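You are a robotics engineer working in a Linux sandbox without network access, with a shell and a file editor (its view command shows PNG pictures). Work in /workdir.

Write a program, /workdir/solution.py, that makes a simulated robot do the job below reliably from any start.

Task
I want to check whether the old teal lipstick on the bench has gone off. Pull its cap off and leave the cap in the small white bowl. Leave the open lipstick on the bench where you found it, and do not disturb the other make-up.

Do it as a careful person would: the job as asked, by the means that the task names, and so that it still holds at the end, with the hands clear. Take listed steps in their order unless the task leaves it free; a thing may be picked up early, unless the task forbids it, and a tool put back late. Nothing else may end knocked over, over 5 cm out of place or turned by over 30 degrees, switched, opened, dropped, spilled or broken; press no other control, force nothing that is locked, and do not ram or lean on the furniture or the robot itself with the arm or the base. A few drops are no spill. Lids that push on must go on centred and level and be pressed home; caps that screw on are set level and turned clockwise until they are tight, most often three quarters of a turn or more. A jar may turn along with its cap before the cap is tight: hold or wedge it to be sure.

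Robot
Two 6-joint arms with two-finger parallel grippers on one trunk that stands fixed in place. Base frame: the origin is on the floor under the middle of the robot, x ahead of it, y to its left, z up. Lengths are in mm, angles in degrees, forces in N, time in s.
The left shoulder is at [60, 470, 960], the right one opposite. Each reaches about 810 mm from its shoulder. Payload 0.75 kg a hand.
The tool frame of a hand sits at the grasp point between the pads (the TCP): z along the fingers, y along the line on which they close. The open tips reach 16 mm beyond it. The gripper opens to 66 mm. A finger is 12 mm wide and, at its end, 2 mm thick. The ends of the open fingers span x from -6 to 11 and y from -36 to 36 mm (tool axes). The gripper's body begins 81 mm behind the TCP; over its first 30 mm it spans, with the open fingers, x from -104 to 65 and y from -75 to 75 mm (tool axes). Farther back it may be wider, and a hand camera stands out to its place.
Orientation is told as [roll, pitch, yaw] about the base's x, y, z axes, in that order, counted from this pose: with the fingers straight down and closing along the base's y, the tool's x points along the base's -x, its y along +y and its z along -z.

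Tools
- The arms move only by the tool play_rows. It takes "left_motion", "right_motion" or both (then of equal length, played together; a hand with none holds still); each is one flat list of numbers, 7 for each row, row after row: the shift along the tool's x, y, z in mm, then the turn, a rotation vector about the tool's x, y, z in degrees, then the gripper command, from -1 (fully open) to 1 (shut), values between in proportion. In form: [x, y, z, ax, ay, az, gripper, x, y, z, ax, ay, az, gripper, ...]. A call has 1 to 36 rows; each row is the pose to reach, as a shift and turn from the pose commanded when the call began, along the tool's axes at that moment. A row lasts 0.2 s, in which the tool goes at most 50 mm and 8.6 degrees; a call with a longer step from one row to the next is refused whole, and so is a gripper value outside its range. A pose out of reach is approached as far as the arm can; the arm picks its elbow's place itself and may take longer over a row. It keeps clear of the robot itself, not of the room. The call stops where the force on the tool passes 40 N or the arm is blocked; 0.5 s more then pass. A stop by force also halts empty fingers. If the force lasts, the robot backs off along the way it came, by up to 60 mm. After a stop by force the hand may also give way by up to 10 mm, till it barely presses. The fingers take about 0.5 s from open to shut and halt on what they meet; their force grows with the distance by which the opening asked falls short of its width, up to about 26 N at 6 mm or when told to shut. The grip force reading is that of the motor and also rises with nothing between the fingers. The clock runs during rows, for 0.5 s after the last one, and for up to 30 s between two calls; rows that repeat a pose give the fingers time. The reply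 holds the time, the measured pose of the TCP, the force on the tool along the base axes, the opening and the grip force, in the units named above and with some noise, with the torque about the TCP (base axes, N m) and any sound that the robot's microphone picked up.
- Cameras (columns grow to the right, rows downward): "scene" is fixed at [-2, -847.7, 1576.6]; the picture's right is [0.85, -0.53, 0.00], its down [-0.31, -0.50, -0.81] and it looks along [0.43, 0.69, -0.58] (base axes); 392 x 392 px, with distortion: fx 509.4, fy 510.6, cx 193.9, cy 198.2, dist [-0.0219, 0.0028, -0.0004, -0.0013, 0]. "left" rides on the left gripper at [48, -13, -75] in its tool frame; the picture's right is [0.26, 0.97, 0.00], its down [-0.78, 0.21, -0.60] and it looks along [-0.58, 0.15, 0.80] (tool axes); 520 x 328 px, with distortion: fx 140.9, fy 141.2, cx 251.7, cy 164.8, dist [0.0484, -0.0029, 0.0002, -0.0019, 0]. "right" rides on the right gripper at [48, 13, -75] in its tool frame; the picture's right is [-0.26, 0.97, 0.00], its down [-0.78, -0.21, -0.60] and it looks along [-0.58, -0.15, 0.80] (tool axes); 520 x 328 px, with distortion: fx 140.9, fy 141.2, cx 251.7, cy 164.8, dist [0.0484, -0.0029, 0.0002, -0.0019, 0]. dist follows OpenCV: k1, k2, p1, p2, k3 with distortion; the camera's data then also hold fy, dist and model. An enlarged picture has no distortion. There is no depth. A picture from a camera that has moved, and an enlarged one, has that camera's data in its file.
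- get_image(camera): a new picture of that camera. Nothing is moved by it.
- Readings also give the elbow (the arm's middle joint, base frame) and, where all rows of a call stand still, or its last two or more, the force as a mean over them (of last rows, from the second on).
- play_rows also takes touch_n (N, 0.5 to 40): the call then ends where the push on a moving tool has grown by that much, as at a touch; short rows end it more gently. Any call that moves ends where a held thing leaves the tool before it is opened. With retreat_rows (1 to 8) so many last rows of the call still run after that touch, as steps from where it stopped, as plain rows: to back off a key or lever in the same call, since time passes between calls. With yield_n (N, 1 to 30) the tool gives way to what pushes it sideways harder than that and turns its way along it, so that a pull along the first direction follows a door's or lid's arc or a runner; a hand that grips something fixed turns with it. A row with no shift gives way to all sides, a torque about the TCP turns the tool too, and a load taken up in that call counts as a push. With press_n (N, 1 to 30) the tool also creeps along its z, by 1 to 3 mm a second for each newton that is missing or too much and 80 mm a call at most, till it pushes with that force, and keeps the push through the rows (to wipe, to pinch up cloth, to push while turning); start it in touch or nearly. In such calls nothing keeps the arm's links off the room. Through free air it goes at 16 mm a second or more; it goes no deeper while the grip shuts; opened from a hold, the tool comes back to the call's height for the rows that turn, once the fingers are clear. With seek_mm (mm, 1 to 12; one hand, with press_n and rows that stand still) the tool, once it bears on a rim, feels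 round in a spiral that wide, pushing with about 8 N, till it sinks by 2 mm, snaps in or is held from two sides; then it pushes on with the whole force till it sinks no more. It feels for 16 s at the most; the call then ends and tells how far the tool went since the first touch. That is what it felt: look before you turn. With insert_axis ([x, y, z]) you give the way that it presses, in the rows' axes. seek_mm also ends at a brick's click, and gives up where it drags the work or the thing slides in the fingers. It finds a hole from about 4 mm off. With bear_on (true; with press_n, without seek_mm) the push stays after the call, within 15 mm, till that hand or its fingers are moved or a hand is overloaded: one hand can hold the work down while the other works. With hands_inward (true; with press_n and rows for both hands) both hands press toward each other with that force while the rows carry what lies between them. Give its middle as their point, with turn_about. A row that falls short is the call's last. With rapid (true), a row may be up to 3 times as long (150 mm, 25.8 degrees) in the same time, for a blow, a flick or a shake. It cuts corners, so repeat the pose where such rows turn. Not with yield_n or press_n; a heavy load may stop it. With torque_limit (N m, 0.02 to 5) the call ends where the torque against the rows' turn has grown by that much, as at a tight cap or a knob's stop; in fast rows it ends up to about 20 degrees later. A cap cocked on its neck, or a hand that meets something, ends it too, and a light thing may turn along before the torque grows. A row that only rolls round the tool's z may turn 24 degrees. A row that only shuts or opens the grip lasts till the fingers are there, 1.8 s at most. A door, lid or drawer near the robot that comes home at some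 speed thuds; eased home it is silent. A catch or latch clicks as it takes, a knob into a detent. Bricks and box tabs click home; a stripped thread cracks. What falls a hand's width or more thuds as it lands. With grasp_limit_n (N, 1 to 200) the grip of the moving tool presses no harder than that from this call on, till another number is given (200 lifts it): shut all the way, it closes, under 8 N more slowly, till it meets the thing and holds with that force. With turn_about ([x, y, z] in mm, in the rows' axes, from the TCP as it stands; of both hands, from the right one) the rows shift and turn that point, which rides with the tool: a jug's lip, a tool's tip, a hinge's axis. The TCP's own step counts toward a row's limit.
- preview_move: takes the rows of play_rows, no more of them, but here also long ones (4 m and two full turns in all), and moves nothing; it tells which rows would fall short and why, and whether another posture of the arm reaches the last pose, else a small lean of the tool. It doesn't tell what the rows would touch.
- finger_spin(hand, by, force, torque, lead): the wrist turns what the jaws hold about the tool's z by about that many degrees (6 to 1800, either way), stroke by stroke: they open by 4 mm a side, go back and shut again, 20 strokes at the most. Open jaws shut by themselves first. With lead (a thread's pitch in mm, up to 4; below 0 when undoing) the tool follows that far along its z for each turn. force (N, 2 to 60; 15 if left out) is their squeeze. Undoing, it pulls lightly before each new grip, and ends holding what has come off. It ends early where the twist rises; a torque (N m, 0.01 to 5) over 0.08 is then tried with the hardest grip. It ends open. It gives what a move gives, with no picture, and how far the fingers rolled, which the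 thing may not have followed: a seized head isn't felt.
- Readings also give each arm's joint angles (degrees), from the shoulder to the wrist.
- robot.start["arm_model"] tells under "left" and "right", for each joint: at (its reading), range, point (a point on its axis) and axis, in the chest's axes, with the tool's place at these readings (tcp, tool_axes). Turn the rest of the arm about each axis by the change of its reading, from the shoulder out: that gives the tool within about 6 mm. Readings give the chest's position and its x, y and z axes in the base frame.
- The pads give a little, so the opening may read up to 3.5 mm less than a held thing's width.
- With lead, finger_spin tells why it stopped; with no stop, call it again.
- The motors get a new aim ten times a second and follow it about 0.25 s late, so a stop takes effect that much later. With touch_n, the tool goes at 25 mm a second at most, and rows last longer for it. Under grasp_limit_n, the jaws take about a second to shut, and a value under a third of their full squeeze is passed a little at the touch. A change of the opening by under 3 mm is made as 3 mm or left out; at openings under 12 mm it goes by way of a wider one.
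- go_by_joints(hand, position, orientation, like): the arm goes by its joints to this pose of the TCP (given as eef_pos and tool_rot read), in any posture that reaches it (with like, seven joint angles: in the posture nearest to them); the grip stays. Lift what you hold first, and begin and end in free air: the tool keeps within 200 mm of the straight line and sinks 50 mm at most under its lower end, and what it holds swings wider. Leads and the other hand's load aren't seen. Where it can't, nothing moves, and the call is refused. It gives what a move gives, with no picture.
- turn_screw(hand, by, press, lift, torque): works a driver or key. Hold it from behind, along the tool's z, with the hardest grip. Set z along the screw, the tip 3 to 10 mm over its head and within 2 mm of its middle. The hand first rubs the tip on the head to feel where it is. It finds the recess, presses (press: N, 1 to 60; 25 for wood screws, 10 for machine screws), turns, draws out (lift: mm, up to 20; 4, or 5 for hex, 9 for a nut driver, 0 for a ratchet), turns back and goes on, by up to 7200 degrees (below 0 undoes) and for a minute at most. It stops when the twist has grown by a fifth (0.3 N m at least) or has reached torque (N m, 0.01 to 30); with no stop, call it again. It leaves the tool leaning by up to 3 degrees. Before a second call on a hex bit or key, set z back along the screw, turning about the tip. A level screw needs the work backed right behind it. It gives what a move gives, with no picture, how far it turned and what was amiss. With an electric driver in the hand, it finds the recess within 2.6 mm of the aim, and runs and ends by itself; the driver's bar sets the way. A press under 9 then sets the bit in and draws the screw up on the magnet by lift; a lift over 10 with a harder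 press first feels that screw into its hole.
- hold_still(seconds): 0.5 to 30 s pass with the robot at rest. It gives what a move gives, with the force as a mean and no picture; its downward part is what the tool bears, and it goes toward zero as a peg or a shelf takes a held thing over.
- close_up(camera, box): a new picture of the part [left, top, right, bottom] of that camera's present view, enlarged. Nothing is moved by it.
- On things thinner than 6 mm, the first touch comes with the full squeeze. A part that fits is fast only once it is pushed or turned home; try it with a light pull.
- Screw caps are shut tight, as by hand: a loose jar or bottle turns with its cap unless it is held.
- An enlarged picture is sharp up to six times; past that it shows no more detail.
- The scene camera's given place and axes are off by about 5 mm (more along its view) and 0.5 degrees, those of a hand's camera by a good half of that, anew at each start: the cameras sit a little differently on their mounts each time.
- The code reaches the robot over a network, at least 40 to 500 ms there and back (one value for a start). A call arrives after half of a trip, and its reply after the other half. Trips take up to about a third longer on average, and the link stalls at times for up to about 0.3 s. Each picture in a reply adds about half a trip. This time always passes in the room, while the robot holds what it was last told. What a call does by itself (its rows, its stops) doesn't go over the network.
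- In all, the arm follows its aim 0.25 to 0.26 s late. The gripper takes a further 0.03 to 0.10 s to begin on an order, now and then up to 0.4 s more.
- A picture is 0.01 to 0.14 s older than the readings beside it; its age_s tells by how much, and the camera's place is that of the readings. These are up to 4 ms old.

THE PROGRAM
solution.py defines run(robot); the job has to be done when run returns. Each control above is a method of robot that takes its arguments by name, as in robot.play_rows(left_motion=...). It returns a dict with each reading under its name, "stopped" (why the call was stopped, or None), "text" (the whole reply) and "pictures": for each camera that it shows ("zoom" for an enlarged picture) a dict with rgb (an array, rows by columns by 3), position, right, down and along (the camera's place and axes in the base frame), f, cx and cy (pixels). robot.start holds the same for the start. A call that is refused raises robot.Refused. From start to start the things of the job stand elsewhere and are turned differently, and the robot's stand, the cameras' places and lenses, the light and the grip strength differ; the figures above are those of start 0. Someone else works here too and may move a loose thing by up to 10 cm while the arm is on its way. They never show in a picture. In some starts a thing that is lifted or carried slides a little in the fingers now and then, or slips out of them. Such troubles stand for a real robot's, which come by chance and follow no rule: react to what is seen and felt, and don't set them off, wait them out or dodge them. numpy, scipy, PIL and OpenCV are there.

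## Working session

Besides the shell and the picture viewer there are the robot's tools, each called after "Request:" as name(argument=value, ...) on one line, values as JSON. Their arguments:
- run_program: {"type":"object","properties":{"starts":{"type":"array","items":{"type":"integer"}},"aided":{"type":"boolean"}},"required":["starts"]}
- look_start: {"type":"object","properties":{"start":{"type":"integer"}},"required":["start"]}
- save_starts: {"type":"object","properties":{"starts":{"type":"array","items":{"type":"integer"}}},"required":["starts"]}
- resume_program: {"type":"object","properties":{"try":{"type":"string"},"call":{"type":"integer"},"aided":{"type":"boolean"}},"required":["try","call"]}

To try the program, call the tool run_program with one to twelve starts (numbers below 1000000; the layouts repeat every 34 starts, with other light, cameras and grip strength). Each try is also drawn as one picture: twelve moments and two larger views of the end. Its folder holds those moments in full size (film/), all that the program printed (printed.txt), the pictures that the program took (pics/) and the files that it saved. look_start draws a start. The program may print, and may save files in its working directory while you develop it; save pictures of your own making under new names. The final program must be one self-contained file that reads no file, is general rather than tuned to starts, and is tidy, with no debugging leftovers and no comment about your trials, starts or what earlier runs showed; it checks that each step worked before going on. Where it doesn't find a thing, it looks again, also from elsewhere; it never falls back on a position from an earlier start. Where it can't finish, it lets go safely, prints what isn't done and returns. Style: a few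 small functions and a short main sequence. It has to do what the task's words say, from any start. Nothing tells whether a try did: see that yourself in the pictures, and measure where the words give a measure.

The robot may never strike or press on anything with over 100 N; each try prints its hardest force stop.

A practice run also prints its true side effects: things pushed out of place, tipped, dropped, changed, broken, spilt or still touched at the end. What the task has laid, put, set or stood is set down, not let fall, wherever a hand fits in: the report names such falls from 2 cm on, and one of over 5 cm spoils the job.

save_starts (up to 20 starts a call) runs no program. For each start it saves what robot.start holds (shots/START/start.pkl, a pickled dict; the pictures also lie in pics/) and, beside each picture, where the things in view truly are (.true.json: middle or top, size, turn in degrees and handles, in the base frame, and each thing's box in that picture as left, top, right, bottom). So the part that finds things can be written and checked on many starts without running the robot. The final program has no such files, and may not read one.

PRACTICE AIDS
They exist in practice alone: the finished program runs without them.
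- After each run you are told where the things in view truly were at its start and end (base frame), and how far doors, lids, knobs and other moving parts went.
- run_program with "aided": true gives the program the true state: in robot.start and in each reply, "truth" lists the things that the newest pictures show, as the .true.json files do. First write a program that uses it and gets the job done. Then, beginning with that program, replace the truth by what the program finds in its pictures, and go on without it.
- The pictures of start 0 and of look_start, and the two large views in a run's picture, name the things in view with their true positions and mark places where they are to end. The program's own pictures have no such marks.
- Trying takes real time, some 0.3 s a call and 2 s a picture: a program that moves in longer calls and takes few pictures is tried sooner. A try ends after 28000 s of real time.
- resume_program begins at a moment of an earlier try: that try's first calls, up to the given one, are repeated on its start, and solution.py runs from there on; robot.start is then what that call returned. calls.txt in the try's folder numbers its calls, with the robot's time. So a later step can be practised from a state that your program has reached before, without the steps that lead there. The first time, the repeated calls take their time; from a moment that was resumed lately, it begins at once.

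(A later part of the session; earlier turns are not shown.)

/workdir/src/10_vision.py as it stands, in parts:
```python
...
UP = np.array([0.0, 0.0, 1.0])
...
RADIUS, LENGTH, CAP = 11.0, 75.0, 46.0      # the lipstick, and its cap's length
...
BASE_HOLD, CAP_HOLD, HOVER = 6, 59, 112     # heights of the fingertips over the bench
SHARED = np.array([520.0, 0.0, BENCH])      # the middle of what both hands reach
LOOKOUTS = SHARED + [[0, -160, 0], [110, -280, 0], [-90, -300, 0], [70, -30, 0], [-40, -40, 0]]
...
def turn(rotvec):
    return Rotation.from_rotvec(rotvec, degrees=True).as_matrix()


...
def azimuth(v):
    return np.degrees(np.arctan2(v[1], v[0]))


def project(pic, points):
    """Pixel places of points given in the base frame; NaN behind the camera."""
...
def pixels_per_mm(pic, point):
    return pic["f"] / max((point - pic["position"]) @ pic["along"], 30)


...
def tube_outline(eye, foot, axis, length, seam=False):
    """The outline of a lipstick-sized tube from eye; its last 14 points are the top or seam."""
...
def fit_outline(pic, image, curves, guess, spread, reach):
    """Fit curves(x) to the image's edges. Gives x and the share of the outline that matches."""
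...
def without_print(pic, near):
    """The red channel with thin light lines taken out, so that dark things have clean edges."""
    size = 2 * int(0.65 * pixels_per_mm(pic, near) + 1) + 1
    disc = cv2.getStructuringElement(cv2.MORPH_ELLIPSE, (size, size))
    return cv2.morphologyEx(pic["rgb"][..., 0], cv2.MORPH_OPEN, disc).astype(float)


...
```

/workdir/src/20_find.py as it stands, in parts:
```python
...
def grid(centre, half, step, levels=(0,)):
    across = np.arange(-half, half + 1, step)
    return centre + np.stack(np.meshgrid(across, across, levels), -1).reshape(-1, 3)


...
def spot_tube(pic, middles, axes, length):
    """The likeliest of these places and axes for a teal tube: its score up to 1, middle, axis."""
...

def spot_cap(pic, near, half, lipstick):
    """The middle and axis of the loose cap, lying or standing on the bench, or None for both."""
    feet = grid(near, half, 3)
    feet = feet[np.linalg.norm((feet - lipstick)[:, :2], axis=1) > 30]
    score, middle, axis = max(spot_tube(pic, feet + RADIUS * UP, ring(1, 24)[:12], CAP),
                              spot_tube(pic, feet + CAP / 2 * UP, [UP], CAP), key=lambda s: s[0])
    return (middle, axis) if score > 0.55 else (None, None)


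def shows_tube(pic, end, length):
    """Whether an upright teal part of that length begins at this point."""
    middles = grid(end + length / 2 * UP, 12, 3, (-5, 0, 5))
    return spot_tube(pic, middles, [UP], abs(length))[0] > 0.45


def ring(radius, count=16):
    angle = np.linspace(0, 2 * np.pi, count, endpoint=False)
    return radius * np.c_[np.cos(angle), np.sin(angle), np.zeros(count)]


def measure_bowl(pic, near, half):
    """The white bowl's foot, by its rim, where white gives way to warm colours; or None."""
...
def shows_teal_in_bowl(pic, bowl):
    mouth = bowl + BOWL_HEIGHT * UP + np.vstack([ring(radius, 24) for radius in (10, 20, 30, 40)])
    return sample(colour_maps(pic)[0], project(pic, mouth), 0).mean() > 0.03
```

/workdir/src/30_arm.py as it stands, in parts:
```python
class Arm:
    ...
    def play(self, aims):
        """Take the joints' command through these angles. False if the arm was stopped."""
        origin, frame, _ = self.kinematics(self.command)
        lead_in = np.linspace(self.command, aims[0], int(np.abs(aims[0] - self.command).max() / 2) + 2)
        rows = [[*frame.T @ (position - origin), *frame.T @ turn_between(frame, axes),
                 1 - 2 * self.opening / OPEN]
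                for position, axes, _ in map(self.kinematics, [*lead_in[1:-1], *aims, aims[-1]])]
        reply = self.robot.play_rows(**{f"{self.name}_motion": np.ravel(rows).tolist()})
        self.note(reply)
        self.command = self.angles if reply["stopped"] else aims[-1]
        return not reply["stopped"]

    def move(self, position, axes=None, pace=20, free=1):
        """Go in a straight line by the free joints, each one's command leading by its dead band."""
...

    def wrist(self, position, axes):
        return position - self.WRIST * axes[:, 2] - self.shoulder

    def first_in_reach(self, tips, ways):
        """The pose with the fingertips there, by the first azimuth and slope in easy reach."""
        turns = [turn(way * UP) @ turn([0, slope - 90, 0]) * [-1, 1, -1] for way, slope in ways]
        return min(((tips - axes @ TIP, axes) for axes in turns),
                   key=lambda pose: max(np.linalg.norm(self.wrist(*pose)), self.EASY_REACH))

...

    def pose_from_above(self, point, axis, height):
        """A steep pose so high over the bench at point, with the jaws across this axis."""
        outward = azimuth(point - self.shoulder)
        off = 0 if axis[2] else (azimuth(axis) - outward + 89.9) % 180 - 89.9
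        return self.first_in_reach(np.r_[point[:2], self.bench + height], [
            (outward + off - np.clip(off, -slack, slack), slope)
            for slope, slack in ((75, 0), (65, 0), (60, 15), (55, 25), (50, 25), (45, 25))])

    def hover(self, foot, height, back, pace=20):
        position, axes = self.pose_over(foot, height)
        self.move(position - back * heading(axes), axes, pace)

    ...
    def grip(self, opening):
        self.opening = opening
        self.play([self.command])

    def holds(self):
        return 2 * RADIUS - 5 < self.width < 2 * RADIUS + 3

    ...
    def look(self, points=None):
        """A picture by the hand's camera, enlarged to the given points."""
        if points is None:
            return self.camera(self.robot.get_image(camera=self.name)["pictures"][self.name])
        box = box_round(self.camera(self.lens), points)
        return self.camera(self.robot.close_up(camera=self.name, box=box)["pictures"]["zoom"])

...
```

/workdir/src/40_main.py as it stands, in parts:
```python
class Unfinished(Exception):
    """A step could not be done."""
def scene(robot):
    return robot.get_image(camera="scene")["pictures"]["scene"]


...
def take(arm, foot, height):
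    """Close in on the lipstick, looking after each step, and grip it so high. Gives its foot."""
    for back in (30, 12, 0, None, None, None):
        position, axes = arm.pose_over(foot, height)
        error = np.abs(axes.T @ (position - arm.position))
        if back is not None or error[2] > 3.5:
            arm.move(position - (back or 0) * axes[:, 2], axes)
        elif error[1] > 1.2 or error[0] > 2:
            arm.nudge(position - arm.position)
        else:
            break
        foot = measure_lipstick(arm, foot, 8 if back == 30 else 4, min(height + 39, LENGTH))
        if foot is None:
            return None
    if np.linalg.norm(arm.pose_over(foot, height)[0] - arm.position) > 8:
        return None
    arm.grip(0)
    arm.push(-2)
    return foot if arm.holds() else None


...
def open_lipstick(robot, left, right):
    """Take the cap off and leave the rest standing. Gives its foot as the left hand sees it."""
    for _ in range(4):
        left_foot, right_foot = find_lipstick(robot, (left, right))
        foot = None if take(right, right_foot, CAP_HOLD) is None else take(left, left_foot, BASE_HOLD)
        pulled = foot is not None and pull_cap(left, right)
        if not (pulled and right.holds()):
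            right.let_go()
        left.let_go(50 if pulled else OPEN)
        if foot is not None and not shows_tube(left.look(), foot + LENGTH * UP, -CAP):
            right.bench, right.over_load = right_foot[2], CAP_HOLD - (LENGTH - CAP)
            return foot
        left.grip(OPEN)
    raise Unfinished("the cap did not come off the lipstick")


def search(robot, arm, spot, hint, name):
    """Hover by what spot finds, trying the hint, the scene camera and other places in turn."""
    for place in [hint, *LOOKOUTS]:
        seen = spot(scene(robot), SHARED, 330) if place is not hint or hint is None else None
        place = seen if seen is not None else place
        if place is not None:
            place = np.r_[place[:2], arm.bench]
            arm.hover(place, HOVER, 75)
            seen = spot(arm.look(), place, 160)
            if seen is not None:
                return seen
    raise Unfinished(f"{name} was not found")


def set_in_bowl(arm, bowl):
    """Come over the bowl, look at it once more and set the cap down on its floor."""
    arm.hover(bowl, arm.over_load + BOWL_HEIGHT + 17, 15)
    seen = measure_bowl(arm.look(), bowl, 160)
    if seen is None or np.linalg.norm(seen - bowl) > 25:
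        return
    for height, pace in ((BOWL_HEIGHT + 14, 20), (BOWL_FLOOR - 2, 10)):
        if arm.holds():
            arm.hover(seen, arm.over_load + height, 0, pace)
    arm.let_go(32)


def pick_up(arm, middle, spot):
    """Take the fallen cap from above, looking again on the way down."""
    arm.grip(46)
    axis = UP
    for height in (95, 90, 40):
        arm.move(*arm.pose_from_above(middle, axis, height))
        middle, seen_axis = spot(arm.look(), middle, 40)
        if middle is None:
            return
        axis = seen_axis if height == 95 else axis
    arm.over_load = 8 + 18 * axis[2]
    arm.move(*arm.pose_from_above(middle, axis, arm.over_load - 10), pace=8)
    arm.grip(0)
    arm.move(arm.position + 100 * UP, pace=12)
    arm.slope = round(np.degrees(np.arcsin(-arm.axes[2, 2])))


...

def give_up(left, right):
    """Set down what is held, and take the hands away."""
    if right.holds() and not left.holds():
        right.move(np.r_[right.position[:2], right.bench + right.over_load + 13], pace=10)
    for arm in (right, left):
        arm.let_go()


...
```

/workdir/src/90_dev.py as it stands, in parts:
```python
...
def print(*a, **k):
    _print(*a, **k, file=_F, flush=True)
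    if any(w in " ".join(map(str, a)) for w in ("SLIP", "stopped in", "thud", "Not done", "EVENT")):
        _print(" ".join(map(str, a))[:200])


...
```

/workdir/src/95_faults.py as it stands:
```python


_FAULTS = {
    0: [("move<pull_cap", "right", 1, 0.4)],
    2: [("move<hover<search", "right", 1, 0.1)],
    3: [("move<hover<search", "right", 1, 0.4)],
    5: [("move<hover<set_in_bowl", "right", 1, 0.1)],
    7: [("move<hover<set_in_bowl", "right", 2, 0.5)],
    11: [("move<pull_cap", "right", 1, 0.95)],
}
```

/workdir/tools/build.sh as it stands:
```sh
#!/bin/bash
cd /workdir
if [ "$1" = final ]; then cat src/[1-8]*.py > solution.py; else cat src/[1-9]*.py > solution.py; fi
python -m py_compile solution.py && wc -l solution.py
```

```bash
cd /workdir && cat > tools/testcap.py <<'EOF'
import sys, pickle, glob, numpy as np, cv2
src = open('src/10_vision.py').read() + open('src/20_find.py').read()
exec(src)
np.set_printoptions(precision=1, suppress=True, linewidth=200)
def fit_cap(pic, middle, axis):
    def outline(x):
        along = turn(x[3:]) @ axis
        return [tube_outline(pic["position"], x[:3] - CAP / 2 * along, along, CAP)]
    x, match = fit_outline(pic, without_print(pic, middle), outline, np.r_[middle, 0, 0, 0], [8, 8, 8, 2, 2, 10], 7 * pixels_per_mm(pic, middle))
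    return match, x[:3], turn(x[3:]) @ axis, outline(x)[0]
tiles=[]
for run, ns, near, bench in (('018_start3', (44,47,49,51,60,66,70), (514,-161), 747.9), ('018_start5', (53,56,58,60), (522,-210), 730.7)):
    log = pickle.load(open(glob.glob(f'runs/{run}/**/log.pkl', recursive=True)[0], 'rb'))
    for e in log:
        if e['n'] in ns:
            pic = e['pic']
            feet = grid(np.r_[near, bench], 50, 3)
            v = np.ascontiguousarray(pic['rgb'][..., ::-1]); v = cv2.resize(v, None, fx=3, fy=3, interpolation=cv2.INTER_CUBIC)
            for lift, axes, col in ((RADIUS, ring(1, 24)[:12], (0,0,255)), (CAP/2, [UP], (255,100,0))):
                s, m, a = spot_tube(pic, feet + lift*UP, axes, CAP)
                q, m2, a2, c = fit_cap(pic, m, a)
                print(run, e['n'], f'{s:.2f}', m, a, '->', f'{q:.2f}', m2, a2.round(2)*10, 'bench', round(m2[2]-lift,1))
                for u in project(pic, c):
                    cv2.circle(v, (int(u[0]*3+1), int(u[1]*3+1)), 1, col, -1)
            u = (project(pic, m2)*3).astype(int)
            v = cv2.copyMakeBorder(v, 130,130,130,130, cv2.BORDER_CONSTANT)
            tiles.append(v[u[1]:u[1]+260, u[0]:u[0]+260])
while len(tiles)%4: tiles.append(tiles[0]*0)
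cv2.imwrite('view/cap.png', np.vstack([np.hstack(tiles[i:i+4]) for i in range(0,len(tiles),4)]))
EOF
python tools/testcap.py
```

```text
018_start3 44 0.84 [ 542.  -157.   758.9] [0.7 0.7 0. ] -> 0.82 [ 536.9 -163.   760.9] [8.  6.  0.3] bench 749.9
018_start3 44 0.55 [ 533.  -184.   770.9] [0. 0. 1.] -> 0.38 [ 530.3 -196.2  772.9] [ 0.3 -0.1 10. ] bench 749.9
018_start3 47 0.97 [ 515.  -163.   758.9] [0.9 0.5 0. ] -> 0.97 [ 515.6 -162.8  742.7] [8.1 5.9 0.1] bench 731.7
018_start3 47 0.92 [ 509.  -166.   770.9] [0. 0. 1.] -> 0.63 [ 508.1 -169.7  782.4] [ 0.6  0.4 10. ] bench 759.4
018_start3 49 1.00 [ 512.  -166.   758.9] [0.9 0.5 0. ] -> 0.98 [ 515.1 -165.9  746.4] [8.1 5.8 0. ] bench 735.4
018_start3 49 0.98 [ 500.  -172.   770.9] [0. 0. 1.] -> 0.75 [ 503.5 -173.4  765.5] [-0.1  0.6 10. ] bench 742.5
018_start3 51 0.90 [ 512.  -166.   758.9] [0.9 0.5 0. ] -> 0.93 [ 516.  -167.   746.5] [8.1 5.8 0.2] bench 735.5
018_start3 51 0.94 [ 497.  -175.   770.9] [0. 0. 1.] -> 0.70 [ 504.1 -173.7  765.6] [ 0.   0.9 10. ] bench 742.6
018_start3 60 0.55 [ 518.  -175.   758.9] [1.  0.3 0. ] -> 0.57 [ 522.7 -173.   759.3] [ 9.5  3.  -0. ] bench 748.3
018_start3 60 0.50 [ 512.  -181.   770.9] [0. 0. 1.] -> 0.43 [ 517.8 -181.8  777.9] [ 0.1 -0.  10. ] bench 754.9
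018_start3 66 0.96 [ 512.  -166.   758.9] [0.9 0.5 0. ] -> 0.97 [ 515.7 -164.8  746.5] [ 8.   5.9 -0.1] bench 735.5
018_start3 66 0.99 [ 506.  -169.   770.9] [0. 0. 1.] -> 0.75 [ 503.2 -175.   780.6] [ 0.7  0.4 10. ] bench 757.6
018_start3 70 0.89 [ 512.  -169.   758.9] [0.9 0.5 0. ] -> 0.85 [ 516.4 -167.   746.5] [8.1 5.8 0.2] bench 735.5
018_start3 70 0.93 [ 497.  -175.   770.9] [0. 0. 1.] -> 0.67 [ 502.2 -175.3  770.2] [-0.3  0.6 10. ] bench 747.2
018_start5 53 0.80 [ 520.  -197.   741.7] [0.3 1.  0. ] -> 0.70 [ 521.6 -197.9  747.5] [ 2.8  9.6 -0.2] bench 736.5
018_start5 53 0.83 [ 517.  -212.   753.7] [0. 0. 1.] -> 0.78 [ 518.4 -208.6  748.9] [ 0.1 -0.  10. ] bench 725.9
018_start5 56 0.63 [ 532.  -203.   741.7] [0.9 0.5 0. ] -> 0.75 [ 542.1 -197.3  716.9] [ 9.3  3.7 -0.2] bench 705.9
018_start5 56 0.71 [ 526.  -203.   753.7] [0. 0. 1.] -> 0.95 [ 524.6 -205.6  750.8] [ 0.4 -0.2 10. ] bench 727.8
018_start5 58 0.62 [ 532.  -203.   741.7] [1. 0. 0.] -> 0.68 [ 542.9 -202.6  713.3] [ 9.9  1.7 -0.1] bench 702.3
018_start5 58 0.76 [ 529.  -206.   753.7] [0. 0. 1.] -> 0.82 [ 523.8 -207.   751.8] [ 0.3 -0.5 10. ] bench 728.8
018_start5 60 0.69 [ 544.  -206.   741.7] [1. 0. 0.] -> 0.70 [ 534.7 -208.   742.5] [10.   0.2 -0. ] bench 731.5
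018_start5 60 0.80 [ 523.  -209.   753.7] [0. 0. 1.] -> 0.88 [ 522.8 -210.2  755.7] [ 0.4 -0.4 10. ] bench 732.7
```

View /workdir/view/cap.png

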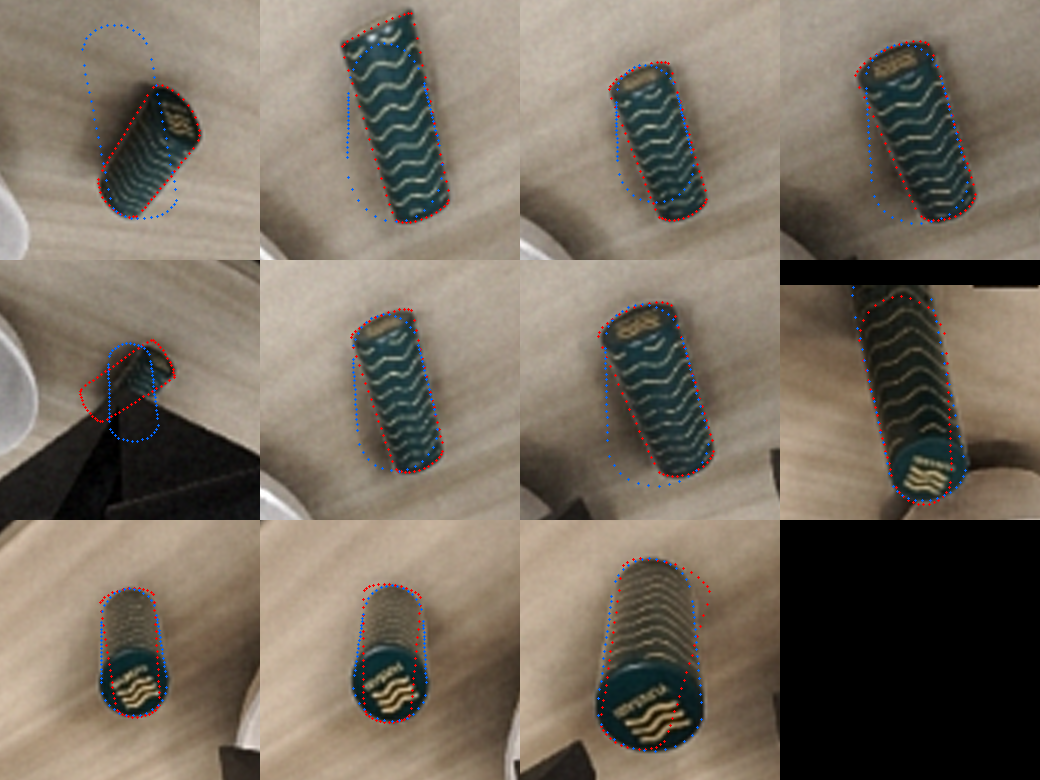

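```bash
cd /workdir && python - <<'EOF'
import re
def sub(path, old, new):
    s = open(path).read()
    assert s.count(old) == 1, (path, old, s.count(old))
    open(path, 'w').write(s.replace(old, new))

s = open('src/20_find.py').read()
a, b = s.index('def spot_cap('), s.index('def shows_tube(')
s = s[:a] + '''def fit_cap(pic, middle, axis):
    """How well the loose cap's outline matches near this pose, and its middle and axis there."""
    def outline(x):
        along = turn(x[3:]) @ axis
        return [tube_outline(pic["position"], x[:3] - CAP / 2 * along, along, CAP)]

    x, match = fit_outline(pic, without_print(pic, middle), outline, np.r_[middle, 0, 0, 0],
                           [8, 8, 8, 2, 2, 10], 7 * pixels_per_mm(pic, middle))
    return match, x[:3], turn(x[5] * UP) @ axis


def measure_cap(pic, near, half, lipstick):
    """The middle and axis of the loose cap, lying or standing on the bench, or None for both."""
    feet = grid(near, half, 3)
    feet = feet[np.linalg.norm((feet - lipstick)[:, :2], axis=1) > 30]
    poses = [spot_tube(pic, feet + RADIUS * UP, ring(1, 24)[:12], CAP),
             spot_tube(pic, feet + CAP / 2 * UP, [UP], CAP)]
    fits = [fit_cap(pic, middle, axis) for score, middle, axis in poses if score > 0.55]
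    return max(fits, key=lambda fit: fit[0], default=(0, None, None))[1:]


''' + s[b:]
open('src/20_find.py', 'w').write(s)

sub('src/30_arm.py', '''    def pose_from_above(self, point, axis, height):
        """A steep pose so high over the bench at point, with the jaws across this axis."""
        outward = azimuth(point - self.shoulder)
        off = 0 if axis[2] else (azimuth(axis) - outward + 89.9) % 180 - 89.9
        return self.first_in_reach(np.r_[point[:2], self.bench + height], [''',
'''    def pose_from_above(self, tips, axis):
        """A steep pose with the fingertips there and the jaws across this axis."""
        outward = azimuth(tips - self.shoulder)
        off = 0 if axis[2] > 0.5 else (azimuth(axis) - outward + 90) % 180 - 90
        return self.first_in_reach(tips, [''')
sub('src/30_arm.py', '''    def holds(self):
        return 2 * RADIUS - 5 < self.width < 2 * RADIUS + 3''', '''    def holds(self, least=6):
        return least < self.width < 2 * RADIUS + 3''')
sub('src/30_arm.py', '''        lead_in = np.linspace(self.command, aims[0], int(np.abs(aims[0] - self.command).max() / 2) + 2)
''', '''        steps = int(np.abs(aims[0] - self.command).max() / 2) + 2
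        lead_in = np.linspace(self.command, aims[0], steps)
''')
sub('src/40_main.py', 'return foot if arm.holds() else None', 'return foot if arm.holds(2 * RADIUS - 5) else None')

s = open('src/40_main.py').read()
a, b = s.index('def search('), s.index('def set_in_bowl(')
s = s[:a] + '''def search(robot, arm, spot, hint, name):
    """Hover by what spot finds, trying the hint, the scene camera and other places in turn."""
    for place in [hint, None, *LOOKOUTS, None]:
        if place is None:
            place = spot(scene(robot), SHARED, 330)
        if place is not None:
            arm.hover(arm.below(place), HOVER, 75)
            seen = spot(arm.look(), arm.below(place), 160)
            if seen is not None:
                return seen
    raise Unfinished(f"{name} was not found")


''' + s[b:]
a, b = s.index('def pick_up('), s.index('def give_up(')
s = s[:a] + '''def fetch_cap(robot, arm, foot):
    """Find the fallen cap and take it from above, looking again on the way down."""
    arm.grip(46)
    middle = search(robot, arm, lambda *view: measure_cap(*view, foot)[0], None, "the fallen cap")
    axis = UP
    for height in (80, 75, 30):
        arm.move(*arm.pose_from_above(middle + height * UP, axis))
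        middle, seen_axis = measure_cap(arm.look(), arm.below(middle), 40, foot)
        if middle is None:
            break
        if height == 80:
            axis = seen_axis
    else:
        arm.move(*arm.pose_from_above(middle - 9 * UP, axis), pace=8)
        arm.grip(0)
        arm.slope, arm.over_load = 50, 15
    arm.move(arm.below(arm.position) + (HOVER + 15) * UP, pace=12)


def stow_cap(robot, arm, foot):
    """Bring the cap into the bowl, and take it up again wherever else it gets to."""
    bowl = measure_bowl(robot.start["pictures"]["scene"], SHARED, 330)
    for _ in range(9):
        bowl = search(robot, arm, measure_bowl, bowl, "the white bowl")
        if arm.holds():
            set_in_bowl(arm, bowl)
        elif shows_teal_in_bowl(arm.look(), bowl):
            return
        else:
            fetch_cap(robot, arm, foot)
    raise Unfinished("the cap could not be put in the bowl")


''' + s[b:]
s = s.replace('right.move(np.r_[right.position[:2], right.bench + right.over_load + 13], pace=10)',
              'right.move(right.below(right.position) + (right.over_load + 13) * UP, pace=10)')
s = s.replace('''        foot = None if take(right, right_foot, CAP_HOLD) is None else take(left, left_foot, BASE_HOLD)
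''', '''        has_cap = take(right, right_foot, CAP_HOLD) is not None
        foot = take(left, left_foot, BASE_HOLD) if has_cap else None
''')
open('src/40_main.py', 'w').write(s)
sub('src/30_arm.py', '''    def wrist(self, position, axes):''', '''    def below(self, point):
        return np.r_[point[:2], self.bench]

    def wrist(self, position, axes):''')
EOF
awk 'length>100{print FILENAME": "FNR": "length}' src/[1-4]*.py; tools/build.sh
```

```text
767 solution.py
```

Request:
run_program(starts=[2,3,5,11], aided=true)

```text
start 2: the program ran to its end; ended at 89 s after 69 calls; force stops 0; side effects: none; picture: runs/019_start2/film.png
truly, at the start (base frame, mm): lipstick middle [530.0, -7.0, 749.0], turned -45.0 degrees; small bowl middle [569.0, -181.0, 756.0], turned 179.0 degrees; lipstick cap middle [530.0, -7.0, 787.0], turned -45.0 degrees; lipstick middle [523.0, 129.0, 744.0], turned -111.0 degrees; lipstick middle [523.0, 184.0, 745.0], turned -7.0 degrees; lipstick cap middle [527.0, 221.0, 745.0], turned -7.0 degrees; lipstick cap middle [558.0, 115.0, 744.0], turned -111.0 degrees
truly, at the end (base frame, mm): lipstick middle [530.0, -8.0, 749.0], turned -45.0 degrees; small bowl middle [569.0, -181.0, 756.0], turned 179.0 degrees; lipstick middle [523.0, 129.0, 744.0], turned -111.0 degrees; lipstick cap middle [566.0, -179.0, 753.0], turned -13.0 degrees; lipstick cap middle [558.0, 115.0, 744.0], turned -111.0 degrees; party pink lipstick sleeve middle [530.0, -8.0, 784.0], turned to 0.0 degrees (shut 0.0, open 300.0); lipstick middle [624.0, 69.0, 745.0], turned -64.0 degrees; lipstick cap middle [658.0, 86.0, 745.0], turned -64.0 degrees; lipstick cap middle [605.0, 296.0, 745.0], turned -78.0 degrees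; lip liner middle [700.0, 254.0, 740.0], turned -131.0 degrees; lip cream tube cap middle [525.0, 370.0, 745.0], turned -123.0 degrees; lipstick middle [747.0, 122.0, 745.0], turned -173.0 degrees; lipstick cap middle [751.0, 85.0, 745.0], turned -173.0 degrees; lip cream tube middle [481.0, 399.0, 745.0], turned -123.0 degrees; liquid lipstick middle [814.0, -145.0, 743.0], turned -21.0 degrees; lip balm middle [798.0, 163.0, 743.0], turned -147.0 degrees
truly, parts that move: party pink lipstick sleeve turns from 0 (shut) to 300 (open) degrees: 0 at the start, 0 to 0 on the way, 0 at the end; left bench drawer slides from 0 (shut) to 320 (open) mm: 0 at the start, 0 to 0 on the way, 0 at the end; right bench drawer slides from 0 (shut) to 320 (open) mm: 0 at the start, 0 to 0 on the way, 0 at the end
EVENT test drop move<hover<search<stow_cap
[40] t=54.6 move<hover<search<stow_cap R p=[560.5, -263.5, 869.7] r=[0.3, -54.5, 84.8] F=[-17.6, 0.0, 4.2] w=0.0 g=16.8  ['heard: thud'] lipstick[530, -8, 749] t0 z[735, 763] bowl[569, -181, 756] t0 z

start 3: the program ran to its end; ended at 87 s after 71 calls; force stops 0; side effects: none; picture: runs/019_start3/film.png
truly, at the start (base frame, mm): lipstick middle [530.0, -7.0, 749.0], turned -45.0 degrees; small bowl middle [599.0, -216.0, 756.0], turned 2.0 degrees; lipstick cap middle [530.0, -7.0, 787.0], turned -45.0 degrees; lipstick middle [523.0, 129.0, 744.0], turned -111.0 degrees; lipstick middle [523.0, 184.0, 745.0], turned -7.0 degrees; lipstick cap middle [527.0, 221.0, 745.0], turned -7.0 degrees; lipstick cap middle [558.0, 115.0, 744.0], turned -111.0 degrees; lipstick middle [568.0, 289.0, 745.0], turned -78.0 degrees; lipstick middle [624.0, 69.0, 745.0], turned -64.0 degrees; left bench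 drawer middle [334.0, 217.0, 631.0], slid to 0.0 (shut 0.0, open 320.0); lip cream tube cap middle [525.0, 370.0, 745.0], turned -123.0 degrees; lip cream tube middle [481.0, 399.0, 745.0], turned -123.0 degrees; lipstick cap middle [658.0, 86.0, 745.0], turned -64.0 degrees; lipstick cap middle [605.0, 296.0, 745.0], turned -78.0 degrees
truly, at the end (base frame, mm): lipstick middle [530.0, -6.0, 749.0], turned -45.0 degrees; small bowl middle [599.0, -216.0, 756.0], turned 2.0 degrees; lipstick middle [523.0, 129.0, 744.0], turned -111.0 degrees; lipstick middle [523.0, 184.0, 745.0], turned -7.0 degrees; lipstick cap middle [594.0, -215.0, 753.0], turned -4.0 degrees; lipstick cap middle [558.0, 115.0, 744.0], turned -111.0 degrees; lipstick cap middle [527.0, 221.0, 745.0], turned -7.0 degrees; party pink lipstick sleeve middle [530.0, -6.0, 784.0], turned to 0.0 degrees (shut 0.0, open 300.0); lipstick middle [624.0, 69.0, 745.0], turned -64.0 degrees; lipstick middle [568.0, 289.0, 745.0], turned -78.0 degrees; lipstick cap middle [658.0, 86.0, 745.0], turned -64.0 degrees; lipstick cap middle [605.0, 296.0, 745.0], turned -78.0 degrees; lip liner middle [700.0, 254.0, 740.0], turned -131.0 degrees; lip cream tube cap middle [525.0, 370.0, 745.0], turned -123.0 degrees; lipstick middle [747.0, 122.0, 745.0], turned -173.0 degrees; lip liner cap middle [740.0, 220.0, 741.0], turned -131.0 degrees
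truly, parts that move: left bench drawer slides from 0 (shut) to 320 (open) mm: 0 at the start, 0 to 0 on the way, 0 at the end; party pink lipstick sleeve turns from 0 (shut) to 300 (open) degrees: 0 at the start, 0 to 0 on the way, 0 at the end; party pink lipstick tip slides from 0 (shut) to 15 (open) mm: 0 at the start, 0 to 0 on the way, 0 at the end; right bench drawer slides from 0 (shut) to 320 (open) mm: 0 at the start, 0 to 0 on the way, 0 at the end
EVENT test drop move<hover<search<stow_cap

start 5: the program ran to its end; ended at 98 s after 77 calls; force stops 0; side effects: none; picture: runs/019_start5/film.png
truly, at the start (base frame, mm): lipstick middle [495.0, 28.0, 749.0], turned -45.0 degrees; small bowl middle [525.0, -124.0, 756.0], turned 85.0 degrees; lipstick cap middle [495.0, 28.0, 787.0], turned -45.0 degrees; lipstick middle [487.0, 164.0, 744.0], turned -111.0 degrees; lipstick middle [487.0, 219.0, 745.0], turned -7.0 degrees; lipstick cap middle [523.0, 150.0, 744.0], turned -111.0 degrees; lipstick cap middle [492.0, 257.0, 745.0], turned -7.0 degrees; lipstick middle [589.0, 104.0, 745.0], turned -64.0 degrees; lipstick middle [532.0, 324.0, 745.0], turned -78.0 degrees; lipstick cap middle [622.0, 121.0, 745.0], turned -64.0 degrees; left bench drawer middle [299.0, 253.0, 631.0], slid to 0.0 (shut 0.0, open 320.0); lipstick cap middle [569.0, 332.0, 745.0], turned -78.0 degrees; lip cream tube middle [445.0, 435.0, 745.0], turned -123.0 degrees
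truly, at the end (base frame, mm): lipstick middle [494.0, 28.0, 749.0], turned -45.0 degrees; small bowl middle [525.0, -124.0, 756.0], turned 85.0 degrees; lipstick middle [487.0, 164.0, 744.0], turned -111.0 degrees; lipstick middle [487.0, 219.0, 745.0], turned -7.0 degrees; lipstick cap middle [529.0, -124.0, 753.0], turned -6.0 degrees; lipstick cap middle [523.0, 150.0, 744.0], turned -111.0 degrees; lipstick cap middle [492.0, 257.0, 745.0], turned -7.0 degrees; party pink lipstick tip middle [495.0, 28.0, 791.0], slid to 0.0 (shut 0.0, open 15.0); party pink lipstick sleeve middle [494.0, 28.0, 784.0], turned to 0.0 degrees (shut 0.0, open 300.0); lipstick middle [589.0, 104.0, 745.0], turned -64.0 degrees; lipstick middle [532.0, 324.0, 745.0], turned -78.0 degrees; lipstick cap middle [622.0, 121.0, 745.0], turned -64.0 degrees; lipstick cap middle [569.0, 332.0, 745.0], turned -78.0 degrees; lip liner middle [665.0, 289.0, 740.0], turned -131.0 degrees; lip cream tube cap middle [490.0, 406.0, 745.0], turned -123.0 degrees; lipstick middle [711.0, 157.0, 745.0], turned -173.0 degrees
truly, parts that move: left bench drawer slides from 0 (shut) to 320 (open) mm: 0 at the start, 0 to 0 on the way, 0 at the end; party pink lipstick sleeve turns from 0 (shut) to 300 (open) degrees: 0 at the start, 0 to 0 on the way, 0 at the end; party pink lipstick tip slides from 0 (shut) to 15 (open) mm: 0 at the start, 0 to 0 on the way, 0 at the end; right bench drawer slides from 0 (shut) to 320 (open) mm: 0 at the start, 0 to 0 on the way, 0 at the end
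EVENT test drop move<hover<set_in_bowl<stow_cap

start 11: the program ran to its end; ended at 88 s after 70 calls; force stops 0; side effects: none; picture: runs/019_start11/film.png
truly, at the start (base frame, mm): lipstick middle [495.0, -42.0, 749.0], turned -45.0 degrees; small bowl middle [677.0, -263.0, 756.0], turned -115.0 degrees; lipstick cap middle [495.0, -42.0, 787.0], turned -45.0 degrees; lipstick middle [487.0, 93.0, 744.0], turned -111.0 degrees; lipstick middle [487.0, 149.0, 745.0], turned -7.0 degrees; lipstick cap middle [492.0, 186.0, 745.0], turned -7.0 degrees; lipstick cap middle [523.0, 80.0, 744.0], turned -111.0 degrees; left bench drawer middle [299.0, 182.0, 631.0], slid to 0.0 (shut 0.0, open 320.0); lipstick middle [589.0, 34.0, 745.0], turned -64.0 degrees; lipstick middle [532.0, 253.0, 745.0], turned -78.0 degrees
truly, at the end (base frame, mm): lipstick middle [493.0, -42.0, 749.0], turned -46.0 degrees; small bowl middle [677.0, -263.0, 756.0], turned -115.0 degrees; lipstick middle [487.0, 93.0, 744.0], turned -111.0 degrees; lipstick middle [487.0, 149.0, 745.0], turned -7.0 degrees; lipstick cap middle [680.0, -265.0, 753.0], turned -17.0 degrees; lipstick cap middle [523.0, 80.0, 744.0], turned -111.0 degrees; lipstick cap middle [492.0, 186.0, 745.0], turned -7.0 degrees; party pink lipstick sleeve middle [493.0, -42.0, 784.0], turned to 0.0 degrees (shut 0.0, open 300.0); lipstick middle [589.0, 34.0, 745.0], turned -64.0 degrees; lipstick middle [532.0, 253.0, 745.0], turned -78.0 degrees; lipstick cap middle [622.0, 50.0, 745.0], turned -64.0 degrees; lipstick cap middle [569.0, 261.0, 745.0], turned -78.0 degrees; liquid lipstick middle [779.0, -181.0, 743.0], turned -21.0 degrees; lip liner middle [665.0, 219.0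, 740.0], turned -131.0 degrees; lip cream tube cap middle [490.0, 335.0, 745.0], turned -123.0 degrees; right bench drawer middle [748.0, -267.0, 631.0], slid to 0.0 (shut 0.0, open 320.0)
truly, parts that move: left bench drawer slides from 0 (shut) to 320 (open) mm: 0 at the start, 0 to 0 on the way, 0 at the end; party pink lipstick sleeve turns from 0 (shut) to 300 (open) degrees: 0 at the start, 0 to 0 on the way, 0 at the end; right bench drawer slides from 0 (shut) to 320 (open) mm: 0 at the start, 0 to 0 on the way, 0 at the end; party pink lipstick tip slides from 0 (shut) to 15 (open) mm: 0 at the start, 0 to 0 on the way, 0 at the end
EVENT test drop move<pull_cap<open_lipstick
```

```bash
cd /workdir && cp src/95_faults.py tools/faults_018.py && printf '\n\n_FAULTS = {}\n' > src/95_faults.py && tools/build.sh && cat > tools/brief.py <<'EOF'
import sys, glob, re, os
for d in sorted(glob.glob(f'runs/{sys.argv[1]}_start*')):
    f = glob.glob(d + '/**/log.txt', recursive=True)
    if not f: print(d, 'no log'); continue
    t = open(f[0]).read()
    m = [float(x) for x in re.findall(r'match ([\d.]+)', t)]
    push = [float(x) for x in re.findall(r'push ([-\d.]+)', t)]
    F = [max(abs(float(v)) for v in x.split(',')) for x in re.findall(r' F=\[([^\]]*)\]', t)]
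    print(d, 'calls', len(re.findall(r'^\[\d+\]', t, re.M)), 'minmatch', min(m), 'pull', max(push), 'pop' in t, 'maxF', max(F), 'stops', t.count('stopped'), 'thud', t.count('thud'), 'None', t.count('None]') + t.count('bowl None'))
EOF
```

```text
760 solution.py
```

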